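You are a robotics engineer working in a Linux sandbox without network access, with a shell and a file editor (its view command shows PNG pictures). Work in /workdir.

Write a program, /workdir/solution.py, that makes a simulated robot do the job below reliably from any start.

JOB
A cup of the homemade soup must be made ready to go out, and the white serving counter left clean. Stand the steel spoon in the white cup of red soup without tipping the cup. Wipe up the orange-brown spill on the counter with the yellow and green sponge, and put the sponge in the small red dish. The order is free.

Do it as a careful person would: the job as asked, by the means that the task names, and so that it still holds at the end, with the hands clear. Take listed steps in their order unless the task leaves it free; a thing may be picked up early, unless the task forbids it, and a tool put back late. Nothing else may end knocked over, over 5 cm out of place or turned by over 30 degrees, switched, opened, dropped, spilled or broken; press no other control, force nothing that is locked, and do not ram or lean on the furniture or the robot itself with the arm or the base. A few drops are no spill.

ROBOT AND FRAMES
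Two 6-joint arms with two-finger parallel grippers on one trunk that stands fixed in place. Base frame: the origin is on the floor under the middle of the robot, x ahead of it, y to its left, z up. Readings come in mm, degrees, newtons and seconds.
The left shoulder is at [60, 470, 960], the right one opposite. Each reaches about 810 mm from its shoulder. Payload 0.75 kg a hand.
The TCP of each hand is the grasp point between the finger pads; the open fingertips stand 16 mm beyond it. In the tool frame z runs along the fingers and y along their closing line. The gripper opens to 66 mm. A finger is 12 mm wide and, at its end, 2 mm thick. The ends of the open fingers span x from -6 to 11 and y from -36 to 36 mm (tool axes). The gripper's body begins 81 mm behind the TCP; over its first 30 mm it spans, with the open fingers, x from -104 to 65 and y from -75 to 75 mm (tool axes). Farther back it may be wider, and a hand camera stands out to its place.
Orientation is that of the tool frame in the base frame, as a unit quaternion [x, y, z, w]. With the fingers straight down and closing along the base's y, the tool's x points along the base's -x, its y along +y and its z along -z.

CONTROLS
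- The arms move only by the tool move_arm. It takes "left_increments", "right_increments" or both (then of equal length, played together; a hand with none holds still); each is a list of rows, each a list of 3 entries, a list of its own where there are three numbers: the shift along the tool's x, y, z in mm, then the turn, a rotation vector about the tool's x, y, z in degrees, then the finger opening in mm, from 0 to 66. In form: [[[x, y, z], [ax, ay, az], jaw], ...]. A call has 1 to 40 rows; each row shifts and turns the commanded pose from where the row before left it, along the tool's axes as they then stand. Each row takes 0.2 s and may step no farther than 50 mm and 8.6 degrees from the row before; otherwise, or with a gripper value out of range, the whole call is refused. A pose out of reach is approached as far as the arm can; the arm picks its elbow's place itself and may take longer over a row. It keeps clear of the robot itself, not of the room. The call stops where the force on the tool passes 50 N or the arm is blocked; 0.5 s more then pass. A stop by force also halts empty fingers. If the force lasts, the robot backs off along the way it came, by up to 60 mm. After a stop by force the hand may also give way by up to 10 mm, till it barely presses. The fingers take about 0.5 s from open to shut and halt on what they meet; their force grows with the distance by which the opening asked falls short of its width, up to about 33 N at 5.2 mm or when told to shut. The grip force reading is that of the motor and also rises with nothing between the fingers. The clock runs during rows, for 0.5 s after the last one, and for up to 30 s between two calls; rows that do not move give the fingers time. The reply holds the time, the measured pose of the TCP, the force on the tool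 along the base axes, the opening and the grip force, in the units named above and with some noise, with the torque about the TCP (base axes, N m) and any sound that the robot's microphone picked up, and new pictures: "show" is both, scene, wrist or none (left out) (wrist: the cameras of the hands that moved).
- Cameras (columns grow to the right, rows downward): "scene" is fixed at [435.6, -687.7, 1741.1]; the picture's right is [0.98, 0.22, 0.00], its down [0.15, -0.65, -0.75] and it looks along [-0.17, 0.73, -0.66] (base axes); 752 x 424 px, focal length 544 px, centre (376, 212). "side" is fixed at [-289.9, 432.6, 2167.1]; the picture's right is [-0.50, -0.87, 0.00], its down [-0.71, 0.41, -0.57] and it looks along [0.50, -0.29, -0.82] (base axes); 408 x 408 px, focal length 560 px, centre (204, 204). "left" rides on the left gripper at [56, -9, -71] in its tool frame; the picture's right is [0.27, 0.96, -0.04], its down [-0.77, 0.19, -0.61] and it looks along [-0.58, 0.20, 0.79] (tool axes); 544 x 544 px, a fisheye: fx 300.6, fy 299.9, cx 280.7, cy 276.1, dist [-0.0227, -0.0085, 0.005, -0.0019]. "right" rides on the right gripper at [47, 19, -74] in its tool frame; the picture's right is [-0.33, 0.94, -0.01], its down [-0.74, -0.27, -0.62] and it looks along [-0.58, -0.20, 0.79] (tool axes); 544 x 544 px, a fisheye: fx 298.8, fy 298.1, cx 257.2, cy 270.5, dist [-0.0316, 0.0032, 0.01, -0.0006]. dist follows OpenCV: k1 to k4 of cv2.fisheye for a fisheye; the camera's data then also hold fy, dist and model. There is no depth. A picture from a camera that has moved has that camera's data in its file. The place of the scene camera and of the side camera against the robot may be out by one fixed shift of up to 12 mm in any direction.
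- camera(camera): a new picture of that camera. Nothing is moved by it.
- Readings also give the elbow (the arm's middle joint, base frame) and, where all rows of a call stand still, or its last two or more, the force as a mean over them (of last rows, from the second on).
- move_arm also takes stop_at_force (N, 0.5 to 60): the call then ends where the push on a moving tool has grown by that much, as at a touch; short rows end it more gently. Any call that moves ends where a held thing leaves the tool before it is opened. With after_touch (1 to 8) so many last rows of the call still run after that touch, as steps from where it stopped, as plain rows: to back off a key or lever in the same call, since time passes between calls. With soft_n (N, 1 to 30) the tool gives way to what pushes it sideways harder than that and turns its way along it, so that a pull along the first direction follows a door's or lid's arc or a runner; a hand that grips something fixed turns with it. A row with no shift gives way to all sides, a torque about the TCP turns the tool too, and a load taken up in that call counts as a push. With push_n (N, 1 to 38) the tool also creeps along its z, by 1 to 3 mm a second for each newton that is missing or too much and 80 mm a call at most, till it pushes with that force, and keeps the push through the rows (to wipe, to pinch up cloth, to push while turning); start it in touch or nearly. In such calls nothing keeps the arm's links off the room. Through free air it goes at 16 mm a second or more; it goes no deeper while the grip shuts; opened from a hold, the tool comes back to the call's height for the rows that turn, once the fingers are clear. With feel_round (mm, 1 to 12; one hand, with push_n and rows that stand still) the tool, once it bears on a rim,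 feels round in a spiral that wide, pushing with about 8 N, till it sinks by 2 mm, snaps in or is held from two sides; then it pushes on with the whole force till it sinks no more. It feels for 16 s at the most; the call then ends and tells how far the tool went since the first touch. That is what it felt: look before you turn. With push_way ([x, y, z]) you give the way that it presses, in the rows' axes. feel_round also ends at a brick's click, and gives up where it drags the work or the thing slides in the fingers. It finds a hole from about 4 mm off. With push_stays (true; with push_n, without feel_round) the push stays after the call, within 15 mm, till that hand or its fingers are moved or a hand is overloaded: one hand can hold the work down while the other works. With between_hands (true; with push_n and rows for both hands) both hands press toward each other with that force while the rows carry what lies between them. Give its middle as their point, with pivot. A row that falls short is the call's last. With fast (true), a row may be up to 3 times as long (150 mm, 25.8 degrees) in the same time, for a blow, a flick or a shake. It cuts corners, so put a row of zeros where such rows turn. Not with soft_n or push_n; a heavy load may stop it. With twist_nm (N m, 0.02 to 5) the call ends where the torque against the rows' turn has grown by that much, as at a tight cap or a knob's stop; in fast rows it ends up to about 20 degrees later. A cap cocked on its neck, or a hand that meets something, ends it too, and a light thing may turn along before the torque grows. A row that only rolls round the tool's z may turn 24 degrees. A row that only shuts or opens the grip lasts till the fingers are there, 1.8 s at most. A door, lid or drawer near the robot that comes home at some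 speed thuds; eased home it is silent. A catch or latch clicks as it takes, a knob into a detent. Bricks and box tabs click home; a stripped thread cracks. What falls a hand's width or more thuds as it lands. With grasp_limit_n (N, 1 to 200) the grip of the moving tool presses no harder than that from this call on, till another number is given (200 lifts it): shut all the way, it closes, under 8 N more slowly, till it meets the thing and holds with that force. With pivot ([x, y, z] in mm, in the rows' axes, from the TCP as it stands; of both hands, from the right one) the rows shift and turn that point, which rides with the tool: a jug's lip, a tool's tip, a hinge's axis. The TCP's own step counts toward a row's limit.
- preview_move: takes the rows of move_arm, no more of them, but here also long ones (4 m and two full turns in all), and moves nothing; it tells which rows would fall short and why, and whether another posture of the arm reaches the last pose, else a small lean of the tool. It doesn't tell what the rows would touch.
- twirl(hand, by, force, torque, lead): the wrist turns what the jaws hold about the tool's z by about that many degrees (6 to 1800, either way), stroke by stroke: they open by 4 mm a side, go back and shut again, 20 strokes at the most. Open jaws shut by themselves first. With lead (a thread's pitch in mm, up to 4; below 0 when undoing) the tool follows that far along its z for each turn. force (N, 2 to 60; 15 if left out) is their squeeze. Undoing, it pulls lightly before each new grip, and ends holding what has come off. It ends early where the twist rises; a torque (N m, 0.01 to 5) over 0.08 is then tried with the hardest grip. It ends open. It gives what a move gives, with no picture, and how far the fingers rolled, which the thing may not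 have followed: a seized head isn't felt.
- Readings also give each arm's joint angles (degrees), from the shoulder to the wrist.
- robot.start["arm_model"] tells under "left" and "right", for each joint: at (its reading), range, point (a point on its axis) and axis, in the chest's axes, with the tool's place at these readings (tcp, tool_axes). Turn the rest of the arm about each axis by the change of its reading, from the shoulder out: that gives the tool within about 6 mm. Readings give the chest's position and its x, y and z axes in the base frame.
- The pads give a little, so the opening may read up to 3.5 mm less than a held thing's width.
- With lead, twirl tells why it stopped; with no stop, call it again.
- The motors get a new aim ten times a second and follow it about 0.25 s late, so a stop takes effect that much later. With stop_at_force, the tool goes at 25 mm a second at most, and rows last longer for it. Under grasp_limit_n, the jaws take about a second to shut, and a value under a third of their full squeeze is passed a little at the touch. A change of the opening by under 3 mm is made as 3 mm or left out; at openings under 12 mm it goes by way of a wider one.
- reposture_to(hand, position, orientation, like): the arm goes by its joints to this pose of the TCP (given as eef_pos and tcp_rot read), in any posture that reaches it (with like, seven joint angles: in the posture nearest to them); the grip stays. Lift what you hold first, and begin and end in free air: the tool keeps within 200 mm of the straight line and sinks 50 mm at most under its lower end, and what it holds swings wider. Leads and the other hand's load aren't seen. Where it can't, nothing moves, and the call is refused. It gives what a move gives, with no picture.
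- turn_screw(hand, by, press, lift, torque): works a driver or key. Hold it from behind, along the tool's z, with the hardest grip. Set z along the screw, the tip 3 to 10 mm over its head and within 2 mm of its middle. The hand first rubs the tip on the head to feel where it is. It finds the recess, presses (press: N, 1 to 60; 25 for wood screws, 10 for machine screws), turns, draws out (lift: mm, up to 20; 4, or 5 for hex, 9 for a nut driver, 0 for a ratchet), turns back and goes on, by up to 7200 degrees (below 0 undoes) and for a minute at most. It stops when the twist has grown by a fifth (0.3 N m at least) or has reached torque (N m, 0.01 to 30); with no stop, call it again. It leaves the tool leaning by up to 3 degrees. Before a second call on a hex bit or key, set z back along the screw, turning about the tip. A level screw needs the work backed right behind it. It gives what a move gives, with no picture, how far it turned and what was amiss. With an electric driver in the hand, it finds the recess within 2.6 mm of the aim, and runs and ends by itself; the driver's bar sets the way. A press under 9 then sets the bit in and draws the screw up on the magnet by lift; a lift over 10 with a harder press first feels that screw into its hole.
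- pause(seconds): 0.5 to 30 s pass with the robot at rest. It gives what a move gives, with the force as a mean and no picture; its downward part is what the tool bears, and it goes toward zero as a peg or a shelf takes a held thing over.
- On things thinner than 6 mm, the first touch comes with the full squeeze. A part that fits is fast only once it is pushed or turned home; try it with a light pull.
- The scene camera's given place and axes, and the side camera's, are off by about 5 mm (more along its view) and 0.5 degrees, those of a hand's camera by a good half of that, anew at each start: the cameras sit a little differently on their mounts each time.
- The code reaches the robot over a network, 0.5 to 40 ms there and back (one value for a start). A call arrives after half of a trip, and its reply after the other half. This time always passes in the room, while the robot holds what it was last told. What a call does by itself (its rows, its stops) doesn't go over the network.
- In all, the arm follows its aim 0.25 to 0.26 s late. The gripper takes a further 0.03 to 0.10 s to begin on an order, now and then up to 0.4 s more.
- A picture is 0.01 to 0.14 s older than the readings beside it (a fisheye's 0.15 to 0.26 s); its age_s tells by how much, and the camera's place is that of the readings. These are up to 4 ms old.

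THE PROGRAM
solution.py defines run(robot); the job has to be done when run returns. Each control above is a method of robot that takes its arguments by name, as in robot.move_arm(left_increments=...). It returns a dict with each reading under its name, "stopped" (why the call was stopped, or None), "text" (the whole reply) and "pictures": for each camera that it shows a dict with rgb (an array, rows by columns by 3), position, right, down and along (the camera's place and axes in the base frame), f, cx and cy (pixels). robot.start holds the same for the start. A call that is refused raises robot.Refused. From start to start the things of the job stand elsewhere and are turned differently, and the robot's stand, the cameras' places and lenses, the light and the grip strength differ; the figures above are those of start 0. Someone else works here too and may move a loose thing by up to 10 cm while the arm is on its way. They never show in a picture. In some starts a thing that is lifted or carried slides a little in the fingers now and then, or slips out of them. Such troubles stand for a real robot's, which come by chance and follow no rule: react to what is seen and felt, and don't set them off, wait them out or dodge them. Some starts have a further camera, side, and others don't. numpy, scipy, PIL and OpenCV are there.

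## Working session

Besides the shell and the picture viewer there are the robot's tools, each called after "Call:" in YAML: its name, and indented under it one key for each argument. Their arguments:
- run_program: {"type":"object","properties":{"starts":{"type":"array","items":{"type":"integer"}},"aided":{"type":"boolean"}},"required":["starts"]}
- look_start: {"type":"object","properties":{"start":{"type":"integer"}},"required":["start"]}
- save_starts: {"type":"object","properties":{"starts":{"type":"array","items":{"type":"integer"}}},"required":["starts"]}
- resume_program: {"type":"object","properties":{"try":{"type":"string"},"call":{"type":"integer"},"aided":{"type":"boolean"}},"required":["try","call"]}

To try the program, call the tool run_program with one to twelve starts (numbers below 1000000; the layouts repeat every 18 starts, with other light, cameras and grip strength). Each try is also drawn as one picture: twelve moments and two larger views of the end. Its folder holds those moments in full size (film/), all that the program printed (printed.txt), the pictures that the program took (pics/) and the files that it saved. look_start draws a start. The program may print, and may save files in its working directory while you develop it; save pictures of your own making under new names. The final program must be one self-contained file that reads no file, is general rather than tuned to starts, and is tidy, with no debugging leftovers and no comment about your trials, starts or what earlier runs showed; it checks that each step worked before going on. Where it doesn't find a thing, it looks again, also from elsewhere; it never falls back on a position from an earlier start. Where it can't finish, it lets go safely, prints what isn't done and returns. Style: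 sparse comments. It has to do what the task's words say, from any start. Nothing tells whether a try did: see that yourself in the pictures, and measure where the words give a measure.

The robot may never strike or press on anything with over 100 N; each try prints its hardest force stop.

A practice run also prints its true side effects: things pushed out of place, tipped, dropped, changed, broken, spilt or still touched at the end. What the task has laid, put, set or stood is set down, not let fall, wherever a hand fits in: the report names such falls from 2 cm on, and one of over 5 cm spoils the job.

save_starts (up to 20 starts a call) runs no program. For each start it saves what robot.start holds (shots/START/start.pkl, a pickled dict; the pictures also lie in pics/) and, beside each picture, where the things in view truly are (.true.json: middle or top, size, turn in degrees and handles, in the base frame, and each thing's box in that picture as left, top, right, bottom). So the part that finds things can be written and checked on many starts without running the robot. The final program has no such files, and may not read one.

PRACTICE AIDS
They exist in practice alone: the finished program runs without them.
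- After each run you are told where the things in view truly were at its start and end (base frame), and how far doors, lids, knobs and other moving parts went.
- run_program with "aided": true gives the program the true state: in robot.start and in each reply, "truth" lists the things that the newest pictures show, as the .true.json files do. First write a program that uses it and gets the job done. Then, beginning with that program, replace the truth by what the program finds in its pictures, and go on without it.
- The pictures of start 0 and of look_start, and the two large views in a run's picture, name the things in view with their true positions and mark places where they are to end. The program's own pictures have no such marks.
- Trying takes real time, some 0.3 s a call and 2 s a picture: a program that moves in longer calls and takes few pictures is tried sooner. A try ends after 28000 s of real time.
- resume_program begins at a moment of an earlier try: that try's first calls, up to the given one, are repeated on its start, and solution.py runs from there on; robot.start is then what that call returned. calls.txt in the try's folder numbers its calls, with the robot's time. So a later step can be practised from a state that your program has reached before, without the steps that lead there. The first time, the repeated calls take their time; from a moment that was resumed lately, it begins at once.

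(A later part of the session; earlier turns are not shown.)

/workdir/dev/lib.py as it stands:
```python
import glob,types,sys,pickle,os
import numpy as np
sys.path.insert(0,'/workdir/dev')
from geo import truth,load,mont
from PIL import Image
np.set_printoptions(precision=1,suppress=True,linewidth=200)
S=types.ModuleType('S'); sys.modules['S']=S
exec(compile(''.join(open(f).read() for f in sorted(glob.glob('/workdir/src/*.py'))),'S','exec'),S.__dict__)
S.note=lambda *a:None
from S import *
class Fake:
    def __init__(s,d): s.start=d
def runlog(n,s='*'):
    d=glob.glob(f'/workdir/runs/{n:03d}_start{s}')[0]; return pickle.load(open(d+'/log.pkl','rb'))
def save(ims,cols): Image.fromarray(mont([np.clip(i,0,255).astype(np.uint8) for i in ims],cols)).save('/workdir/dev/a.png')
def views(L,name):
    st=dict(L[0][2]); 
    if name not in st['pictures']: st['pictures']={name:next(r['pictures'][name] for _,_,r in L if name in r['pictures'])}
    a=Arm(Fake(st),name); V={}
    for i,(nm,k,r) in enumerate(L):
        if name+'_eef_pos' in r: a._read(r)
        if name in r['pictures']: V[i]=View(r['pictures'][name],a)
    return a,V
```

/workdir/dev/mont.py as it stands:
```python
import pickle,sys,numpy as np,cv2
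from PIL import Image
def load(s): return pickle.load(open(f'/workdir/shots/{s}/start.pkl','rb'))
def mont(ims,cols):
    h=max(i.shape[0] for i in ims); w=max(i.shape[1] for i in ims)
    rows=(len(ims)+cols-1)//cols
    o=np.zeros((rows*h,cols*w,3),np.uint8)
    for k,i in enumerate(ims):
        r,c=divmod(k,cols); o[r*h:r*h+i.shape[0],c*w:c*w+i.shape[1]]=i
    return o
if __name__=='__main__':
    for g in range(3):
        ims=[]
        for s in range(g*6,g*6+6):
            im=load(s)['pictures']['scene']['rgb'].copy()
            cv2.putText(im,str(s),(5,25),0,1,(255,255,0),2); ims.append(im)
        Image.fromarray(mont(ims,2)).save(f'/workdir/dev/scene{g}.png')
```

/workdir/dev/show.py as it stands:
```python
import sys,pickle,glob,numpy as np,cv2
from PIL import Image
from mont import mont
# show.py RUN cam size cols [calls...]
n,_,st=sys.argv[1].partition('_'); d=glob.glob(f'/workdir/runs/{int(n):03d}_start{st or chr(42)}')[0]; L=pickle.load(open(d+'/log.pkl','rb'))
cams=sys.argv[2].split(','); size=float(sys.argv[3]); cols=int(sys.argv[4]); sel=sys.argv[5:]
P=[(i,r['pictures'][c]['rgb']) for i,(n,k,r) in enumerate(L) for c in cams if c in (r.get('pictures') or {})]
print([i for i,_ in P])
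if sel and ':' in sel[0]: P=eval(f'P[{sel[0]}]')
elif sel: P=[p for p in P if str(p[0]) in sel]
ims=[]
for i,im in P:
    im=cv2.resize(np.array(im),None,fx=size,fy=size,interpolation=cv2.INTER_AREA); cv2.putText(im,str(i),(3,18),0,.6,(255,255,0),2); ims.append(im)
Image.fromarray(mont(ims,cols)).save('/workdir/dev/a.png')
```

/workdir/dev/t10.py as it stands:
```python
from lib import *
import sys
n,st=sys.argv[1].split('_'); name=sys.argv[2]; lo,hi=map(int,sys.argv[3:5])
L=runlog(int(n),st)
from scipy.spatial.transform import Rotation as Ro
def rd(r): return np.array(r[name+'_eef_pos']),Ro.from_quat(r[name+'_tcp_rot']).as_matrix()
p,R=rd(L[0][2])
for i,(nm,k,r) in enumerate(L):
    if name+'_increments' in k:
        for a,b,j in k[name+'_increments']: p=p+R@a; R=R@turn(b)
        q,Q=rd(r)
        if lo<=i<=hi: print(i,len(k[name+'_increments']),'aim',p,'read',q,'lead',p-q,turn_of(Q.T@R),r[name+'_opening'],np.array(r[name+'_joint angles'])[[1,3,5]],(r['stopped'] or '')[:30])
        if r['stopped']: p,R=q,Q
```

Call:
run_program:
  starts: [4,5,6,7,8,9,10,12,13,14,16,17]
  aided: true

```text
start 4: the program ran to its end; ended at 381 s after 248 calls; force stops 10, the hardest at 73 N; side effects: brown tray was pushed out of place; sponge dish was pushed out of place; sponge was laid on the spill, not wiped over it; picture: runs/031_start4/film.png
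truly, at the start (base frame, mm): soup spoon middle [361.0, 464.0, 961.0], turned -56.0 degrees; soup cup top [448.0, 565.0, 958.0], turned -79.0 degrees; sponge middle [197.0, 706.0, 968.0]; sponge dish top [139.0, 837.0, 956.0], turned 116.0 degrees; soup cup middle [448.0, 565.0, 986.0], turned -79.0 degrees; far fridge door middle [642.0, -428.0, 1119.0], turned to 0.0 degrees (shut 0.0, open 110.0); near fridge door middle [229.0, -862.0, 1119.0], turned to 0.0 degrees (shut 0.0, open 110.0)
truly, at the end (base frame, mm): soup spoon middle [456.0, 523.0, 1017.0], turned 106.0 degrees; soup cup top [448.0, 564.0, 958.0], turned -79.0 degrees; sponge middle [180.0, 638.0, 968.0]; sponge dish top [191.0, 730.0, 956.0], turned 78.0 degrees; soup cup middle [448.0, 564.0, 986.0], turned -79.0 degrees; far fridge door middle [642.0, -428.0, 1119.0], turned to 0.0 degrees (shut 0.0, open 110.0); red sponge dish middle [191.0, 730.0, 959.0], turned 78.0 degrees; near fridge door middle [229.0, -862.0, 1119.0], turned to 0.0 degrees (shut 0.0, open 110.0); mug middle [610.0, 731.0, 1009.0], turned 23.0 degrees; mug middle [483.0, 827.0, 1009.0], turned 83.0 degrees
truly, parts that move: far fridge door turns from 0 (shut) to 110 (open) degrees: 0 at the start, 0 to 0 on the way, 0 at the end; near fridge door turns from 0 (shut) to 110 (open) degrees: 0 at the start, 0 to 0 on the way, 0 at the end
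Trouble: stopped in row 6 (left hand): the force on the tool passed its limit at 73 N (the readings are from after the stop); the commanded pose is now the measured one
Trouble: stopped in row 5 (left hand): the force on the tool passed its limit at 57 N (the readings are from after the stop); the commanded pose is now the measured one
Trouble: stopped in row 5 (left hand): the force on the tool passed its limit at 56 N (the readings are from after the stop); the commanded pose is now the measured one
Trouble: stopped in row 5 (left hand): the force on the tool passed its limit at 63 N (the readings are from after the stop); the commanded pose is now the measured one
Trouble: stopped in row 5 (left hand): the force on the tool passed its limit at 66 N (the readings are from after the stop); the commanded pose is now the measured one
Trouble: stopped in row 5 (left hand): the force on the tool passed its limit at 65 N (the readings are from after the stop); the commanded pose is now the measured one
Trouble: stopped in row 5 (left hand): the force on the tool passed its limit at 61 N (the readings are from after the stop); the commanded pose is now the measured one
Trouble: stopped in row 5 (left hand): the force on the tool passed its limit at 64 N (the readings are from after the stop); the commanded pose is now the measured one
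Trouble: stopped in row 7 (left hand): the force on the tool passed its limit at 72 N (the readings are from after the stop); the commanded pose is now the measured one
Trouble: the spoon is not where it was seen
Trouble: the spoon is not where it was seen
Trouble: the spoon is not seen in the cup
Trouble: the spoon is not where it was seen
Trouble: the spoon is not where it was seen
Trouble: the spoon is not under the hand
Trouble: the spoon is not where it was seen
Trouble: stopped in row 13 (left hand): the force on the tool passed its limit at 50 N (the readings are from after the stop); the commanded pose is now the measured one
Not done: the spill is not wiped up; the sponge is not in the dish; the spoon does not stand in the cup

start 5: the program ran to its end; ended at 234 s after 182 calls; force stops 0; side effects: none; picture: runs/031_start5/film.png
truly, at the start (base frame, mm): soup spoon middle [357.0, 7.0, 936.0], turned -80.0 degrees; soup cup top [450.0, -120.0, 933.0], turned -102.0 degrees; sponge middle [360.0, 316.0, 943.0]; sponge dish top [375.0, 478.0, 931.0], turned 101.0 degrees; red sponge dish middle [375.0, 478.0, 934.0], turned 101.0 degrees; soup cup middle [450.0, -120.0, 961.0], turned -102.0 degrees; mug middle [447.0, 806.0, 983.0], turned -27.0 degrees
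truly, at the end (base frame, mm): soup spoon middle [484.0, -143.0, 991.0], turned 147.0 degrees; soup cup top [450.0, -120.0, 933.0], turned -102.0 degrees; sponge middle [372.0, 477.0, 947.0]; sponge dish top [373.0, 478.0, 931.0], turned 101.0 degrees; red sponge dish middle [373.0, 478.0, 934.0], turned 101.0 degrees; mug middle [447.0, 806.0, 983.0], turned -27.0 degrees; soup cup middle [450.0, -120.0, 961.0], turned -102.0 degrees
The job is done.

start 6: the program ran to its end; ended at 311 s after 266 calls; force stops 0; side effects: none; picture: runs/031_start6/film.png
truly, at the start (base frame, mm): soup spoon middle [407.0, -62.0, 939.0], turned 86.0 degrees; sponge middle [437.0, 232.0, 946.0]; sponge dish top [421.0, 379.0, 934.0], turned 173.0 degrees; red sponge dish middle [421.0, 379.0, 937.0], turned 173.0 degrees; soup cup middle [563.0, -89.0, 963.0], turned -131.0 degrees
truly, at the end (base frame, mm): soup spoon middle [602.0, -76.0, 994.0], turned -166.0 degrees; soup cup top [563.0, -89.0, 936.0], turned -131.0 degrees; sponge middle [426.0, 375.0, 950.0]; sponge dish top [422.0, 379.0, 934.0], turned 173.0 degrees; red sponge dish middle [422.0, 379.0, 937.0], turned 173.0 degrees; mug middle [495.0, 693.0, 986.0], turned -33.0 degrees; cup rack middle [531.0, 768.0, 992.0], turned -93.0 degrees; mug middle [579.0, 748.0, 986.0], turned -93.0 degrees
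Trouble: the fingers did not get down beside the sponge
Trouble: the spoon is not in the fingers
The job is done.

start 7: the program ran to its end; ended at 285 s after 233 calls; force stops 0; side effects: none; picture: runs/031_start7/film.png
truly, at the start (base frame, mm): soup spoon middle [392.0, -134.0, 928.0], turned -74.0 degrees; soup cup top [495.0, -12.0, 925.0], turned -89.0 degrees; sponge middle [357.0, 208.0, 935.0]; sponge dish top [345.0, 329.0, 923.0], turned -92.0 degrees; soup cup middle [495.0, -12.0, 952.0], turned -89.0 degrees; red sponge dish middle [345.0, 329.0, 926.0], turned -92.0 degrees
truly, at the end (base frame, mm): soup spoon middle [537.0, 2.0, 982.0], turned -163.0 degrees; soup cup top [498.0, -11.0, 925.0], turned -89.0 degrees; sponge middle [342.0, 332.0, 939.0]; sponge dish top [345.0, 329.0, 923.0], turned -92.0 degrees; red sponge dish middle [345.0, 329.0, 926.0], turned -92.0 degrees; mug middle [413.0, 718.0, 975.0], turned -28.0 degrees; cup rack middle [443.0, 796.0, 981.0], turned -88.0 degrees; mug middle [493.0, 780.0, 975.0], turned -88.0 degrees; mug middle [407.0, 872.0, 975.0], turned 32.0 degrees; brown serving tray middle [432.0, 835.0, 930.0], turned -88.0 degrees
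Trouble: the fingers did not get down beside the sponge
The job is done.

start 8: the program ran to its end; ended at 330 s after 272 calls; force stops 0; side effects: none; picture: runs/031_start8/film.png
truly, at the start (base frame, mm): soup spoon middle [255.0, -198.0, 975.0], turned -91.0 degrees; soup cup top [460.0, -6.0, 972.0], turned -99.0 degrees; sponge middle [297.0, 200.0, 982.0]; sponge dish top [330.0, 446.0, 970.0], turned -80.0 degrees; red sponge dish middle [330.0, 446.0, 973.0], turned -80.0 degrees; soup cup middle [460.0, -6.0, 1000.0], turned -99.0 degrees
truly, at the end (base frame, mm): soup spoon middle [492.0, 12.0, 1032.0], turned -152.0 degrees; soup cup top [454.0, -8.0, 972.0], turned -98.0 degrees; sponge middle [326.0, 443.0, 986.0]; sponge dish top [329.0, 446.0, 970.0], turned -80.0 degrees; red sponge dish middle [329.0, 446.0, 973.0], turned -80.0 degrees; mug middle [447.0, 709.0, 1024.0], turned -33.0 degrees; cup rack middle [486.0, 788.0, 1030.0], turned -93.0 degrees; mug middle [536.0, 766.0, 1024.0], turned -93.0 degrees
Trouble: the sponge is not in the dish
Trouble: the sponge is not under the hand
Trouble: the sponge is not under the hand
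Trouble: the sponge is not under the hand
Trouble: the sponge cannot be measured
Trouble: the sponge is not under the hand
Trouble: the sponge is not under the hand
Trouble: the sponge is not under the hand
Trouble: the spoon is not where it was seen
Trouble: the spoon is not under the hand
Not done: the sponge is not in the dish

start 9: the program ran to its end; ended at 503 s after 390 calls; force stops 0; side effects: none; picture: runs/031_start9/film.png
truly, at the start (base frame, mm): soup spoon middle [374.0, -103.0, 978.0], turned -80.0 degrees; sponge middle [367.0, 204.0, 985.0]; sponge dish top [443.0, 344.0, 973.0], turned 171.0 degrees; red sponge dish middle [443.0, 344.0, 976.0], turned 171.0 degrees; soup cup middle [612.0, -38.0, 1004.0], turned -176.0 degrees
truly, at the end (base frame, mm): soup spoon middle [585.0, -42.0, 978.0], turned -82.0 degrees; sponge middle [441.0, 342.0, 990.0]; sponge dish top [447.0, 344.0, 973.0], turned 171.0 degrees; red sponge dish middle [447.0, 344.0, 976.0], turned 171.0 degrees; mug middle [431.0, 733.0, 1028.0], turned -24.0 degrees; cup rack middle [458.0, 817.0, 1034.0], turned -84.0 degrees; mug middle [511.0, 804.0, 1028.0], turned -84.0 degrees
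Trouble: the sponge is not in the dish
Trouble: the sponge is not under the hand
Trouble: the sponge is not under the hand
Trouble: the sponge is not under the hand
Trouble: the sponge is not under the hand
Trouble: the sponge is not under the hand
Trouble: the sponge is not under the hand
Trouble: the sponge is not under the hand
Trouble: the spoon is not in the fingers
Trouble: the spoon is not where it was seen
Trouble: the spoon is not seen in the cup
Trouble: the spoon is out of this hand's reach
Trouble: the spoon is not where it was seen
Trouble: the spoon is not where it was seen
Trouble: the spoon is out of this hand's reach
Trouble: the spoon is not where it was seen
Not done: the sponge is not in the dish; the spoon does not stand in the cup

start 10: the program ran to its end; ended at 209 s after 155 calls; force stops 9, the hardest at 65 N; side effects: sponge is still touched; sponge was laid on the spill, not wiped over it; picture: runs/031_start10/film.png
truly, at the start (base frame, mm): soup spoon middle [329.0, -134.0, 938.0], turned 95.0 degrees; sponge middle [350.0, 233.0, 945.0]; sponge dish top [409.0, 362.0, 933.0], turned 153.0 degrees; red sponge dish middle [409.0, 362.0, 936.0], turned 153.0 degrees; soup cup middle [496.0, 32.0, 962.0], turned -73.0 degrees
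truly, at the end (base frame, mm): soup spoon middle [532.0, 12.0, 993.0], turned 151.0 degrees; soup cup top [496.0, 32.0, 935.0], turned -73.0 degrees; sponge middle [306.0, 477.0, 1143.0]; sponge dish top [409.0, 362.0, 933.0], turned 153.0 degrees; red sponge dish middle [409.0, 362.0, 936.0], turned 153.0 degrees; mug middle [482.0, 704.0, 985.0], turned -32.0 degrees; cup rack middle [517.0, 779.0, 990.0], turned -92.0 degrees; mug middle [565.0, 760.0, 985.0], turned -92.0 degrees
Trouble: stopped in row 4 (left hand): the force on the tool passed its limit at 61 N (the readings are from after the stop); the commanded pose is now the measured one
Trouble: stopped in row 4 (left hand): the force on the tool passed its limit at 62 N (the readings are from after the stop); the commanded pose is now the measured one
Trouble: stopped in row 4 (left hand): the force on the tool passed its limit at 62 N (the readings are from after the stop); the commanded pose is now the measured one
Trouble: stopped in row 4 (left hand): the force on the tool passed its limit at 63 N (the readings are from after the stop); the commanded pose is now the measured one
Trouble: stopped in row 4 (left hand): the force on the tool passed its limit at 60 N (the readings are from after the stop); the commanded pose is now the measured one
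Trouble: stopped in row 4 (left hand): the force on the tool passed its limit at 61 N (the readings are from after the stop); the commanded pose is now the measured one
Trouble: stopped in row 4 (left hand): the force on the tool passed its limit at 64 N (the readings are from after the stop); the commanded pose is now the measured one
Trouble: stopped in row 4 (left hand): the force on the tool passed its limit at 65 N (the readings are from after the stop); the commanded pose is now the measured one
Trouble: stopped in row 3 (left hand): the force on the tool passed its limit at 64 N (the readings are from after the stop); the commanded pose is now the measured one
Not done: the spill is not wiped up; the sponge is not in the dish

start 12: the program ran to its end; ended at 251 s after 173 calls; force stops 0; side effects: none; picture: runs/031_start12/film.png
truly, at the start (base frame, mm): soup spoon middle [455.0, -117.0, 984.0], turned -77.0 degrees; soup cup top [569.0, -188.0, 980.0], turned -128.0 degrees; sponge middle [425.0, 260.0, 991.0]; sponge dish top [551.0, 281.0, 978.0], turned 101.0 degrees; red sponge dish middle [551.0, 281.0, 981.0], turned 101.0 degrees; soup cup middle [569.0, -188.0, 1009.0], turned -128.0 degrees
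truly, at the end (base frame, mm): soup spoon middle [596.0, -159.0, 1041.0], turned -136.0 degrees; soup cup top [566.0, -190.0, 980.0], turned -128.0 degrees; sponge middle [549.0, 277.0, 995.0]; sponge dish top [551.0, 281.0, 978.0], turned 101.0 degrees; red sponge dish middle [551.0, 281.0, 981.0], turned 101.0 degrees; mug middle [561.0, 757.0, 1033.0], turned 14.0 degrees; soup cup middle [566.0, -190.0, 1009.0], turned -128.0 degrees
The job is done.

start 13: the program ran to its end; ended at 252 s after 210 calls; force stops 0; side effects: none; picture: runs/031_start13/film.png
truly, at the start (base frame, mm): soup spoon middle [392.0, -75.0, 972.0], turned -95.0 degrees; sponge middle [393.0, 236.0, 979.0]; sponge dish top [436.0, 431.0, 967.0], turned 177.0 degrees; red sponge dish middle [436.0, 431.0, 970.0], turned 177.0 degrees; soup cup middle [562.0, -87.0, 997.0], turned -85.0 degrees
truly, at the end (base frame, mm): soup spoon middle [392.0, -75.0, 972.0], turned -95.0 degrees; soup cup top [562.0, -87.0, 969.0], turned -85.0 degrees; sponge middle [438.0, 431.0, 983.0]; sponge dish top [437.0, 431.0, 967.0], turned 177.0 degrees; red sponge dish middle [437.0, 431.0, 970.0], turned 177.0 degrees; mug middle [447.0, 762.0, 1021.0], turned -40.0 degrees
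Trouble: the spoon is not under the hand
Trouble: the spoon is not under the hand
Trouble: the spoon is not under the hand
Trouble: the spoon is not under the hand
Trouble: the spoon is not under the hand
Trouble: the spoon is not under the hand
Trouble: the spoon is not under the hand
Trouble: the spoon is not under the hand
Not done: the spoon does not stand in the cup

start 14: the program ran to its end; ended at 276 s after 239 calls; force stops 0; side effects: none; picture: runs/031_start14/film.png
truly, at the start (base frame, mm): soup spoon middle [388.0, -157.0, 952.0], turned 114.0 degrees; soup cup top [577.0, -154.0, 949.0], turned 145.0 degrees; sponge middle [373.0, 177.0, 959.0]; sponge dish top [496.0, 254.0, 947.0], turned -60.0 degrees; red sponge dish middle [496.0, 254.0, 950.0], turned -60.0 degrees; soup cup middle [577.0, -154.0, 977.0], turned 145.0 degrees
truly, at the end (base frame, mm): soup spoon middle [619.0, -152.0, 1008.0], turned -179.0 degrees; soup cup top [577.0, -154.0, 949.0], turned 145.0 degrees; sponge middle [497.0, 253.0, 963.0]; sponge dish top [497.0, 256.0, 947.0], turned -60.0 degrees; mug middle [500.0, 679.0, 1000.0], turned -31.0 degrees; red sponge dish middle [497.0, 256.0, 950.0], turned -60.0 degrees; cup rack middle [535.0, 757.0, 1006.0], turned -91.0 degrees; mug middle [585.0, 738.0, 1000.0], turned -91.0 degrees; mug middle [502.0, 837.0, 1000.0], turned 29.0 degrees
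Trouble: the fingers did not get down beside the sponge
The job is done.

start 16: the program ran to its end; ended at 198 s after 150 calls; force stops 9, the hardest at 63 N; side effects: sponge is still touched; sponge was laid on the spill, not wiped over it; picture: runs/031_start16/film.png
truly, at the start (base frame, mm): soup spoon middle [398.0, -213.0, 975.0], turned 162.0 degrees; soup cup top [577.0, -71.0, 972.0], turned 35.0 degrees; sponge middle [330.0, 189.0, 982.0]; sponge dish top [352.0, 396.0, 970.0], turned -144.0 degrees; red sponge dish middle [352.0, 396.0, 973.0], turned -144.0 degrees; soup cup middle [577.0, -71.0, 1000.0], turned 35.0 degrees
truly, at the end (base frame, mm): soup spoon middle [567.0, -49.0, 1032.0], turned -85.0 degrees; soup cup top [572.0, -91.0, 972.0], turned 33.0 degrees; sponge middle [305.0, 465.0, 1180.0]; sponge dish top [352.0, 396.0, 970.0], turned -144.0 degrees; red sponge dish middle [352.0, 396.0, 973.0], turned -144.0 degrees; mug middle [431.0, 732.0, 1024.0], turned -27.0 degrees; cup rack middle [461.0, 815.0, 1030.0], turned -87.0 degrees; mug middle [513.0, 799.0, 1024.0], turned -87.0 degrees
Trouble: stopped in row 4 (left hand): the force on the tool passed its limit at 60 N (the readings are from after the stop); the commanded pose is now the measured one
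Trouble: stopped in row 4 (left hand): the force on the tool passed its limit at 54 N (the readings are from after the stop); the commanded pose is now the measured one
Trouble: stopped in row 4 (left hand): the force on the tool passed its limit at 54 N (the readings are from after the stop); the commanded pose is now the measured one
Trouble: stopped in row 4 (left hand): the force on the tool passed its limit at 58 N (the readings are from after the stop); the commanded pose is now the measured one
Trouble: stopped in row 4 (left hand): the force on the tool passed its limit at 56 N (the readings are from after the stop); the commanded pose is now the measured one
Trouble: stopped in row 4 (left hand): the force on the tool passed its limit at 54 N (the readings are from after the stop); the commanded pose is now the measured one
Trouble: stopped in row 4 (left hand): the force on the tool passed its limit at 58 N (the readings are from after the stop); the commanded pose is now the measured one
Trouble: stopped in row 4 (left hand): the force on the tool passed its limit at 58 N (the readings are from after the stop); the commanded pose is now the measured one
Trouble: stopped in row 4 (left hand): the force on the tool passed its limit at 63 N (the readings are from after the stop); the commanded pose is now the measured one
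Not done: the spill is not wiped up; the sponge is not in the dish

start 17: the program ran to its end; ended at 272 s after 232 calls; force stops 0; side effects: none; picture: runs/031_start17/film.png
truly, at the start (base frame, mm): soup spoon middle [357.0, -101.0, 943.0], turned 105.0 degrees; soup cup top [529.0, -84.0, 940.0], turned 58.0 degrees; sponge middle [352.0, 250.0, 950.0]; sponge dish top [373.0, 430.0, 938.0], turned 17.0 degrees; red sponge dish middle [373.0, 430.0, 941.0], turned 17.0 degrees; mug middle [434.0, 742.0, 990.0], turned -27.0 degrees
truly, at the end (base frame, mm): soup spoon middle [575.0, -87.0, 997.0], turned -176.0 degrees; soup cup top [535.0, -89.0, 940.0], turned 58.0 degrees; sponge middle [371.0, 433.0, 954.0]; sponge dish top [372.0, 429.0, 938.0], turned 16.0 degrees; red sponge dish middle [372.0, 429.0, 941.0], turned 16.0 degrees; mug middle [434.0, 742.0, 990.0], turned -27.0 degrees; cup rack middle [462.0, 820.0, 996.0], turned -87.0 degrees; mug middle [512.0, 806.0, 990.0], turned -87.0 degrees
Trouble: the fingers did not get down beside the sponge
The job is done.
```

```bash
cd /workdir; python3 dev/sum.py 31 > /tmp/s.txt; wc /tmp/s.txt; awk '/== 031_start(4|10)$/{f=1;n=0} f&&n++<14' /tmp/s.txt; cd dev; python3 t10.py 31_10 left 43 54
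```

```text
  394  4443 23634 /tmp/s.txt
== 031_start4
   20 dish 3 [131.2 839.4 967.1] 27.6 [141.0 96.8] [-0.0 0.0 0.0 3.0 0.9 0.6] miss 0.57 1.11
   23 stains ((3670 [245.2 602.2 954.7]))
   35 sponge 4 [191.5 712.6 984.8] 48.2 [95.1 64.5] [-0.0 -0.3 -0.2 3.2 0.7 0.6] miss 0.59 0.35
   50 top [0.5 -1.3 -86.5] 94.6 [0.0 0.0 0.0]
     [54 row 6 (left hand): the force on the tool passed its limit at 73 N (the readings are from after the stop)]
   Trouble: stopped in row 6 (left hand): the force on the tool passed its limit at 73 N (the readings are from after the stop); the commanded pose is no
     [57 row 5 (left hand): the force on the tool passed its limit at 57 N (the readings are from after the stop)]
   Trouble: stopped in row 5 (left hand): the force on the tool passed its limit at 57 N (the readings are from after the stop); the commanded pose is no
     [59 row 5 (left hand): the force on the tool passed its limit at 56 N (the readings are from after the stop)]
   Trouble: stopped in row 5 (left hand): the force on the tool passed its limit at 56 N (the readings are from after the stop); the commanded pose is no
     [61 row 5 (left hand): the force on the tool passed its limit at 63 N (the readings are from after the stop)]
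   Trouble: stopped in row 5 (left hand): the force on the tool passed its limit at 63 N (the readings are from after the stop); the commanded pose is no
     [63 row 5 (left hand): the force on the tool passed its limit at 66 N (the readings are from after the stop)]
== 031_start10
   10 dish 3 [402.0 354.3 939.7] 62.8 [138.8 95.3] [0.0 -0.1 0.3 -2.9 1.2 -0.2] miss 0.65 1.12
   13 stains ((3786 [343.9 98.7 927.5]))
   28 sponge 4 [342.6 225.3 957.8] 94.3 [92.7 63.2] [0.0 -0.1 0.1 -2.9 1.2 -0.1] miss 0.45 0.06
   43 top [6.4 16.7 -85.6] 92.3 [0.0 0.0 0.0]
   47 top [7.6 19.2 -85.6] 92.3 [0.0 0.0 0.0]
   51 top [5.7 -1.7 -85.6] 92.3 [0.0 0.0 0.0]
     [56 row 4 (left hand): the force on the tool passed its limit at 61 N (the readings are from after the stop)]
   Trouble: stopped in row 4 (left hand): the force on the tool passed its limit at 61 N (the readings are from after the stop); the commanded pose is no
     [59 row 4 (left hand): the force on the tool passed its limit at 62 N (the readings are from after the stop)]
   Trouble: stopped in row 4 (left hand): the force on the tool passed its limit at 62 N (the readings are from after the stop); the commanded pose is no
     [62 row 4 (left hand): the force on the tool passed its limit at 62 N (the readings are from after the stop)]
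   Trouble: stopped in row 4 (left hand): the force on the tool passed its limit at 62 N (the readings are from after the stop); the commanded pose is no
     [65 row 4 (left hand): the force on the tool passed its limit at 63 N (the readings are from after the stop)]
44 2 aim [382.8 228.  949.8] read [380.  228.1 950.4] lead [ 2.8 -0.1 -0.6] [-0.1 -0.  -0.1] 58.3 [10.3 98.1 70.4] 
45 2 aim [382.8 228.  949.8] read [380.  228.1 950.4] lead [ 2.8 -0.1 -0.6] [-0.1 -0.  -0.1] 65.9 [10.3 98.1 70.4] 
46 1 aim [382.8 228.  949.8] read [380.  228.1 950.4] lead [ 2.8 -0.1 -0.6] [-0.1 -0.  -0.1] 65.9 [10.3 98.1 70.4] 
48 2 aim [382.8 228.  949.8] read [380.  228.1 950.4] lead [ 2.8 -0.1 -0.6] [-0.1 -0.  -0.1] 58.3 [10.3 98.1 70.4] 
49 2 aim [382.8 228.  949.8] read [380.  228.1 950.4] lead [ 2.8 -0.1 -0.6] [-0.1 -0.  -0.1] 65.9 [10.3 98.1 70.4] 
50 1 aim [382.8 228.  949.8] read [380.  228.1 950.4] lead [ 2.8 -0.1 -0.6] [-0.1 -0.  -0.1] 65.9 [10.3 98.1 70.4] 
52 5 aim [382.8 228.  949.8] read [380.  228.1 950.4] lead [ 2.8 -0.1 -0.6] [-0.1 -0.  -0.1] 40.8 [10.3 98.1 70.4] stopped in row 4 (left hand): 
53 1 aim [382.8 228.  949.8] read [380.2 228.4 950.4] lead [ 2.6 -0.4 -0.6] [-0.1 -0.  -0.2] 40.8 [10.3 98.1 70.4] 
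54 3 aim [382.8 228.  984.8] read [381.7 228.8 972.5] lead [ 1.1 -0.8 12.3] [-1.3 -1.1 -0.3] 40.8 [10.3 93.7 76.4] 
```

```bash
cd /workdir && awk '/^==/{f=($2~/start(5|6|7|8|9)$/)} f' /tmp/s.txt | cut -c1-130
```

```text
== 031_start5
  wipe z -0.6..1.4 n=17
   9 dish 3 [373.5 473.6 940.0] 10.5 [139.9 95.8] [-0.0 -0.0 0.1 -1.7 0.3 -0.3] miss 0.61 0.36
   12 stains ((3382 [371.5 191.0 927.8]))
   25 sponge 4 [359.6 311.7 958.4] 8.34 [93.2 63.1] [-0.0 -0.2 -0.1 -1.7 0.2 -0.4] miss 0.56 0.18
   42 top [-1.8 -0.6 -23.6] 30.6 [0.1 0.7 1.0]
   69 stains ()
   91 TRUE lifted [0.0 -1.0 20.0] 38.0 [373.0 478.0 934.0] [0.2 -0.4 3.6]
   95 top [0.7 -0.3 15.0] 31.5 [0.2 0.3 0.4]
   96 TRUE left [-1.0 -1.0 13.0] 28.0 [373.0 478.0 934.0] [-0.9 0.0 12.3]
   100 in dish [-3.3 -1.0 22.8] -16.6
   103 stains ()
   119 cup 4 [452.4 -113.9 963.6] 161.2 [77.5 81.4] [0.0 -0.2 -0.5 1.8 -0.9 -0.3] miss 2.84 0.61
   122 cup 4 [451.7 -114.4 962.6] 161.2 [76.6 81.4] [0.0 -0.3 -0.2 1.8 -1.1 -0.1] miss 1.45 0.56
   125 style right (-10 8 0)
   145 shut [0.2 -0.1 4.2] 8.60 928.4
   145 held [-30.1 -0.0 4.4]
   166 TRUE down [37.0 -23.0 76.0] 146.0 57 believed [36.2 -21.9 81.4]
   171 TRUE away [34.0 -23.0 64.0] 147.0 44 believed
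   181 neck 30.0 10.9
   The job is done.
== 031_start6
  wipe z -0.7..1.2 n=17
   10 dish 3 [423.3 375.3 942.5] 80.3 [139.3 95.6] [0.0 0.2 -0.5 -1.6 -0.4 -1.5] miss 0.69 0.67
   13 stains ((3741 [366.3 94.7 930.3]))
   26 sponge 4 [439.2 226.3 961.0] 66.2 [92.0 62.6] [0.0 0.1 -0.6 -1.7 -0.6 -2.0] miss 0.46 0.15
   45 top [7.2 18.7 -93.1] 98.1 [0.0 0.0 0.0]
   52 top [5.5 16.1 -93.1] 99.0 [0.0 0.0 0.0]
   57 top [3.1 10.5 -93.1] 100.8 [0.0 0.0 0.0]
   68 TRUE lifted [42.0 -155.0 20.0] 37.0 [421.0 379.0 937.0] [0.8 -0.4 4.0]
   72 top [2.2 0.7 11.7] 28.5 [0.1 0.3 0.5]
   73 TRUE left [42.0 -155.0 9.0] 24.0 [421.0 379.0 937.0] [0.1 0.3 10.2]
   Trouble: the fingers did not get down beside the sponge
   88 sponge 4 [464.7 219.0 960.6] 66.5 [92.7 63.4] [0.0 0.1 -0.7 -1.5 -0.4 -2.1] miss 0.56 0.10
   106 top [-2.3 1.1 -22.1] 30.4 [0.2 0.7 0.9]
   134 stains ()
   152 TRUE lifted [4.0 -2.0 22.0] 38.0 [422.0 379.0 937.0] [-0.2 -0.6 1.1]
   156 top [-4.8 -0.5 14.9] 31.6 [0.2 0.4 0.7]
   157 TRUE left [4.0 -4.0 13.0] 28.0 [422.0 379.0 937.0] [0.0 -0.6 12.2]
   161 in dish [-0.1 -1.7 22.8] -16.8
   164 stains ()
   177 cup 4 [559.0 -88.9 965.9] 158.4 [75.5 80.5] [-0.0 -0.1 -0.0 0.2 1.2 2.0] miss 0.59 0.59
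   184 style right (-10 0 0)
   205 shut [-4.6 1.9 0.5] 8.10 931.7
   205 held [-24.2 -0.0 2.5]
   Trouble: the spoon is not in the fingers
   213 style right (-10 0 0)
   234 shut [-2.4 1.0 -0.6] 8.40 931.5
   234 held [-28.0 -0.0 2.1]
   256 TRUE down [40.0 13.0 82.0] -166.0 51 believed [40.1 11.6 84.3]
   261 TRUE away [39.0 13.0 64.0] -166.0 43 believed
   265 neck 26.2 17.3
   The job is done.
== 031_start7
  wipe z -0.5..0.9 n=17
   10 dish 3 [343.8 325.6 931.7] 176.5 [139.8 96.0] [-0.0 -0.0 -0.1 -1.6 0.3 -1.2] miss 0.61 0.44
   13 stains ((3833 [334.3 106.8 919.4]))
   28 sponge 4 [357.7 204.1 950.6] 1.26 [92.9 63.1] [0.0 -0.1 -0.3 -1.4 -0.1 -1.1] miss 0.51 0.39
   41 top [-3.8 21.8 -90.5] 97.5 [0.0 0.0 0.0]
   45 top [-4.8 19.6 -90.2] 97.7 [0.0 0.0 0.0]
   49 top [-5.4 18.0 -90.3] 97.8 [0.0 0.0 0.0]
   61 TRUE lifted [14.0 -149.0 17.0] 34.0 [345.0 329.0 926.0] [0.7 -0.5 2.6]
   65 top [-0.9 0.1 14.7] 29.1 [0.1 0.3 0.4]
   66 TRUE left [14.0 -149.0 9.0] 24.0 [345.0 329.0 926.0] [-0.2 -0.2 13.6]
   Trouble: the fingers did not get down beside the sponge
   83 sponge 4 [359.4 175.6 950.6] 1.22 [93.1 63.2] [0.0 -0.1 -0.5 -1.3 0.1 -1.2] miss 0.52 0.05
   103 top [-2.8 1.4 -22.8] 30.4 [0.1 0.5 0.7]
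   130 stains ()
   150 TRUE lifted [-1.0 2.0 22.0] 39.0 [345.0 329.0 926.0] [-0.3 -0.4 2.4]
   154 top [-0.7 1.2 16.0] 31.7 [0.1 0.3 0.5]
   155 TRUE left [-3.0 3.0 13.0] 28.0 [345.0 329.0 926.0] [0.2 -0.5 13.4]
   159 in dish [-3.6 2.2 22.8] -14.8
   162 stains ()
   176 cup 4 [501.8 -23.1 956.0] 155.9 [75.6 80.1] [0.0 -0.1 0.0 -3.1 -0.0 -2.8] miss 0.69 1.87
   179 style right (-10 0 0)
   201 shut [-1.6 1.0 0.9] 9.10 921.6
   201 held [-29.3 0.0 1.9]
   223 TRUE down [36.0 12.0 73.0] -164.0 53 believed [40.5 11.0 79.4]
   228 TRUE away [39.0 13.0 63.0] -163.0 43 believed
   232 neck 25.9 12.0
   The job is done.
== 031_start8
  wipe z -1.4..1.9 n=17
   9 dish 3 [331.5 445.3 985.0] 11.7 [142.2 97.5] [0.0 -0.0 0.0 -0.3 -1.1 -0.3] miss 0.71 0.14
   12 stains ((2965 [303.2 86.1 972.6]))
   26 sponge 4 [300.5 200.9 1002.4] 99.3 [95.3 64.9] [0.0 -0.4 -0.2 -0.3 -1.1 -0.1] miss 0.49 0.28
   41 top [-2.4 0.0 -23.0] 31.1 [0.1 0.5 0.7]
   67 stains ()
   87 TRUE lifted [-5.0 -3.0 23.0] 41.0 [329.0 446.0 973.0] [0.0 -0.3 2.6]
   91 top [-4.6 -0.1 20.6] 29.6 [0.1 0.3 0.5]
   92 TRUE left [-3.0 -3.0 13.0] 29.0 [329.0 446.0 973.0] [0.7 -0.3 15.1]
   99 stains ()
   Trouble: the sponge is not in the dish
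   Trouble: the sponge is not under the hand
   Trouble: the sponge is not under the hand
   Trouble: the sponge is not under the hand
   Trouble: the sponge cannot be measured
   Trouble: the sponge is not under the hand
   Trouble: the sponge is not under the hand
   Trouble: the sponge is not under the hand
   184 cup 4 [446.4 2.6 1006.7] 1.07 [78.0 82.9] [-0.0 -0.8 0.1 4.0 0.5 2.2] miss 0.57 2.88
   187 spoon None
   Trouble: the spoon is not where it was seen
   206 style right (-10 0 0)
   209 spoon None
   Trouble: the spoon is not under the hand
   218 style right (-10 0 0)
   239 shut [-2.6 0.4 -1.6] 9.50 968.6
   239 held [-31.4 0.0 1.3]
   262 TRUE down [31.0 19.0 75.0] -155.0 54 believed [35.4 22.5 80.9]
   267 TRUE away [38.0 20.0 67.0] -152.0 43 believed
   271 neck 25.8 10.2
   Not done: the sponge is not in the dish
   MOVED soup spoon 206 207 [68. 30.  0.] hand was at 145
== 031_start9
  wipe z -1.0..2.5 n=17
   9 dish 3 [434.3 342.6 984.5] 80.7 [142.9 98.0] [0.0 0.1 0.2 -0.9 1.3 -0.1] miss 0.64 0.31
   12 stains ((3122 [372.4 92.4 972.0]))
   25 sponge 4 [360.7 202.6 1002.2] 101.0 [96.1 65.4] [0.0 -0.2 0.3 -0.8 1.1 -0.4] miss 0.51 0.19
   44 top [5.4 15.2 -88.7] 98.0 [0.0 0.0 0.0]
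   49 top [-0.3 0.7 -21.6] 30.3 [0.1 0.5 0.6]
   78 stains ()
   102 TRUE lifted [-6.0 -2.0 22.0] 41.0 [447.0 344.0 976.0] [-1.0 -0.2 1.4]
   107 top [-3.2 0.2 16.7] 29.4 [0.2 0.5 0.7]
   108 TRUE left [-6.0 -2.0 14.0] 30.0 [447.0 344.0 976.0] [-1.2 1.5 10.9]
   115 stains ()
   Trouble: the sponge is not in the dish
   Trouble: the sponge is not under the hand
   Trouble: the sponge is not under the hand
   Trouble: the sponge is not under the hand
   Trouble: the sponge is not under the hand
   Trouble: the sponge is not under the hand
   Trouble: the sponge is not under the hand
   Trouble: the sponge is not under the hand
   193 cup 4 [610.4 -34.9 1010.2] 112.4 [78.0 83.4] [0.0 -0.3 -0.3 1.0 -0.0 1.3] miss 0.69 0.41
   199 style right (0 0 0)
   222 shut [-0.5 -0.8 -2.6] 8.60 971.7
   222 held [-33.0 0.0 6.8]
   Trouble: the spoon is not in the fingers
     [call 241: heard: thud]
   246 spoon None
   Trouble: the spoon is not where it was seen
   269 cup 4 [605.2 -39.6 1006.8] 48.2 [76.3 81.4] [0.0 -0.0 0.4 -1.0 0.2 -0.0] miss 0.66 0.29
   275 style left (30 -8 0)
   295 shut [-0.3 0.2 -0.5] 2.60 969.8
   295 held [-27.3 -0.0 26.1]
   317 TRUE down [-48.0 -11.0 84.0] -70.0 58 believed [-40.5 11.2 74.7]
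   322 TRUE away [-44.0 5.0 9.0] -82.0 0 believed
   Trouble: the spoon is not seen in the cup
   354 cup 4 [626.3 -41.6 1008.8] 125.4 [78.2 83.6] [0.0 -0.2 -0.3 1.4 -0.2 1.0] miss 0.66 0.56
   357 style right None
   Trouble: the spoon is out of this hand's reach
   362 spoon None
   Trouble: the spoon is not where it was seen
   372 spoon None
   Trouble: the spoon is not where it was seen
   380 style right None
   Trouble: the spoon is out of this hand's reach
   385 spoon None
   Trouble: the spoon is not where it was seen
   Not done: the sponge is not in the dish; the spoon does not stand in the cup
   MOVED soup cup 298 299 [ 17. -10.   0.] hand was at 194
```

```bash
cd /workdir && awk '/^==/{f=($2~/start(4|10|12|13|14|16|17)$/)} f' /tmp/s.txt | grep -v "limit at\| top \|dish 3\|stains\|sponge 4" | cut -c1-110; cd dev; python3 show.py 31_8 left 0.5 5 | head -1;  python3 show.py 31_9 left,right 0.5 5 | head -1
```

```text
== 031_start4
   83 cup 4 [442.2 575.7 989.3] 161.3 [77.7 81.5] [0.0 -0.2 -0.3 3.4 1.2 1.4] miss 1.31 0.42
   86 spoon None
   Trouble: the spoon is not where it was seen
   96 spoon None
   Trouble: the spoon is not where it was seen
   104 style left (0 0 0)
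   122 shut [-2.4 -2.1 0.2] 8.00 954.1
   122 held [-26.2 0.0 7.2]
   142 TRUE down [8.0 -44.0 80.0] 105.0 50 believed [9.8 -41.6 80.0]
   147 TRUE away [8.0 -41.0 65.0] 106.0 43 believed
   Trouble: the spoon is not seen in the cup
   167 spoon None
   Trouble: the spoon is not where it was seen
   187 spoon None
   Trouble: the spoon is not where it was seen
   201 style left (0 0 0)
   204 spoon None
   Trouble: the spoon is not under the hand
   213 spoon None
   Trouble: the spoon is not where it was seen
   242 style left (0 -8 0)
   Not done: the spill is not wiped up; the sponge is not in the dish; the spoon does not stand in the cup
   MOVED sponge 191 192 [-18. -66.   0.] hand was at 485
   MOVED red sponge dish 191 216 [  54. -105.    0.] hand was at 354
== 031_start10
   93 cup 4 [497.9 36.0 962.7] 117.3 [75.3 80.4] [0.0 0.2 -0.2 1.0 -0.2 1.4] miss 0.63 0.35
   99 style right (0 0 0)
   118 shut [-4.8 0.9 1.1] 8.10 929.6
   118 held [-25.2 -0.0 7.0]
   139 TRUE down [40.0 -20.0 77.0] 144.0 64 believed [36.2 -21.3 79.8]
   144 TRUE away [36.0 -20.0 64.0] 151.0 43 believed
   154 neck 36.9 11.8
   Not done: the spill is not wiped up; the sponge is not in the dish
== 031_start12
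  wipe z -1.4..1.6 n=17
   90 TRUE lifted [-4.0 -4.0 29.0] 47.0 [551.0 281.0 981.0] [1.3 0.3 6.8]
   95 TRUE left [-2.0 -4.0 14.0] 30.0 [551.0 281.0 981.0] [-0.4 0.5 15.7]
   99 in dish [-2.4 0.7 22.6] -16.2
   115 cup 4 [563.0 -184.4 1019.7] 129.3 [79.3 83.8] [-0.0 -0.9 -0.1 1.6 0.0 2.9] miss 0.84 1.91
   118 style right (0 8 0)
   140 shut [0.3 -0.8 0.1] 9.30 981.5
   140 held [-30.7 -0.0 8.9]
   163 TRUE down [24.0 26.0 76.0] -139.0 52 believed [29.3 29.5 82.5]
   168 TRUE away [30.0 31.0 67.0] -136.0 44 believed
   172 neck 25.8 10.4
   The job is done.
   MOVED sponge 81 82 [ 2.  0. 16.] hand was at 15
   MOVED sponge 90 91 [  2.   0. -15.] hand was at 29
== 031_start13
  wipe z -0.9..1.5 n=17
   83 TRUE lifted [1.0 0.0 25.0] 43.0 [437.0 431.0 970.0] [1.5 -0.2 3.3]
   88 TRUE left [1.0 0.0 13.0] 29.0 [437.0 431.0 970.0] [0.2 0.1 13.5]
   92 in dish [1.0 1.6 22.5] -14.5
   108 cup 4 [556.9 -83.9 1003.7] 154.9 [77.7 82.5] [0.0 -0.4 -0.1 1.7 -0.0 1.6] miss 0.58 0.71
   111 style right (-10 0 0)
   119 spoon None
   Trouble: the spoon is not under the hand
   124 style right (-10 0 0)
   131 spoon None
   Trouble: the spoon is not under the hand
   136 style right (-10 0 0)
   144 spoon None
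   Trouble: the spoon is not under the hand
   149 style right (-10 0 0)
   157 spoon None
   Trouble: the spoon is not under the hand
   162 style right (-10 0 0)
   169 spoon None
   Trouble: the spoon is not under the hand
   174 style right (-10 0 0)
   182 spoon None
   Trouble: the spoon is not under the hand
   187 style right (-10 0 0)
   193 spoon None
   Trouble: the spoon is not under the hand
   199 style right (-10 0 0)
   205 spoon None
   Trouble: the spoon is not under the hand
   Not done: the spoon does not stand in the cup
== 031_start14
  wipe z -0.7..1.3 n=17
   72 TRUE lifted [-95.0 -81.0 20.0] 37.0 [496.0 254.0 950.0] [0.5 0.5 3.7]
   77 TRUE left [-96.0 -80.0 9.0] 25.0 [496.0 254.0 950.0] [0.6 -0.3 12.8]
   Trouble: the fingers did not get down beside the sponge
   160 TRUE lifted [0.0 -3.0 25.0] 42.0 [497.0 256.0 950.0] [-0.1 0.1 3.5]
   165 TRUE left [0.0 -3.0 13.0] 29.0 [497.0 256.0 950.0] [-0.4 0.5 13.2]
   169 in dish [-0.3 0.8 22.7] -16.0
   185 cup 4 [579.9 -152.6 982.2] 100.6 [76.9 81.4] [-0.0 -0.4 -0.2 0.7 -1.3 2.8] miss 0.61 1.25
   188 style right (-10 0 0)
   209 shut [-0.3 -0.1 -0.6] 8.60 945.4
   209 held [-29.7 -0.0 2.8]
   229 TRUE down [41.0 3.0 82.0] -180.0 52 believed [43.0 0.6 79.7]
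   234 TRUE away [42.0 2.0 65.0] -179.0 43 believed
   238 neck 26.5 9.88
   The job is done.
== 031_start16
   88 cup 4 [576.4 -69.2 1005.7] 114.8 [77.6 82.8] [-0.0 -0.2 -0.0 0.9 -0.8 -2.3] miss 0.66 0.72
   91 style right (0 0 0)
   114 shut [0.0 -1.2 -2.9] 10.4 967.1
   114 held [-33.5 -0.0 6.8]
   137 TRUE down [-5.0 39.0 73.0] -79.0 58 believed [-10.0 41.2 85.2]
   142 TRUE away [-5.0 42.0 67.0] -85.0 43 believed
   149 neck 37.8 13.2
   Not done: the spill is not wiped up; the sponge is not in the dish
   MOVED soup cup 132 133 [ -1. -11.   0.] hand was at 113
   MOVED soup cup 133 134 [-4. -9.  0.] hand was at 111
== 031_start17
  wipe z -0.4..0.7 n=17
   65 TRUE lifted [2.0 -173.0 20.0] 37.0 [373.0 430.0 941.0] [-1.2 -0.1 2.5]
   70 TRUE left [2.0 -172.0 9.0] 24.0 [373.0 430.0 941.0] [0.9 -1.2 13.8]
   Trouble: the fingers did not get down beside the sponge
   145 TRUE lifted [0.0 2.0 23.0] 39.0 [372.0 429.0 941.0] [-0.3 0.0 1.4]
   150 TRUE left [-1.0 4.0 13.0] 28.0 [372.0 429.0 941.0] [0.3 -0.1 12.4]
   154 in dish [-1.9 3.2 22.8] -15.6
   179 cup 4 [528.5 -79.4 969.4] 150.9 [76.8 81.0] [-0.0 -0.4 -0.1 1.1 0.0 -4.3] miss 0.67 2.30
   182 style right (-10 0 0)
   201 shut [-0.5 -0.2 4.6] 8.20 938.0
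   201 held [-23.6 -0.0 3.9]
   221 TRUE down [43.0 4.0 80.0] -180.0 53 believed [42.8 0.2 82.4]
   226 TRUE away [40.0 2.0 63.0] -176.0 43 believed
   231 neck 38.4 14.0
   The job is done.
   MOVED soup cup 210 211 [ 6. -5.  0.] hand was at 204
[0, 3, 6, 9, 12, 15, 18, 22, 26, 41, 67, 70, 74, 87, 91, 92, 96, 99, 104, 108, 113, 116, 120, 125, 128, 133, 136, 143, 147, 152, 156, 161, 165, 193, 196, 199]
[0, 0, 3, 6, 9, 12, 15, 18, 21, 25, 44, 49, 78, 81, 85, 102, 107, 108, 112, 115, 120, 124, 129, 132, 137, 140, 145, 149, 154, 158, 163, 167, 172, 176, 184, 187, 190, 193, 196, 199, 202, 206, 224, 229, 234, 240, 246, 254, 257, 260, 263, 266, 269, 272, 275, 278, 283, 297, 301, 304, 310, 326, 330, 333, 339, 342, 345, 348, 351, 354, 357, 362, 369, 372, 377, 380, 385]
```

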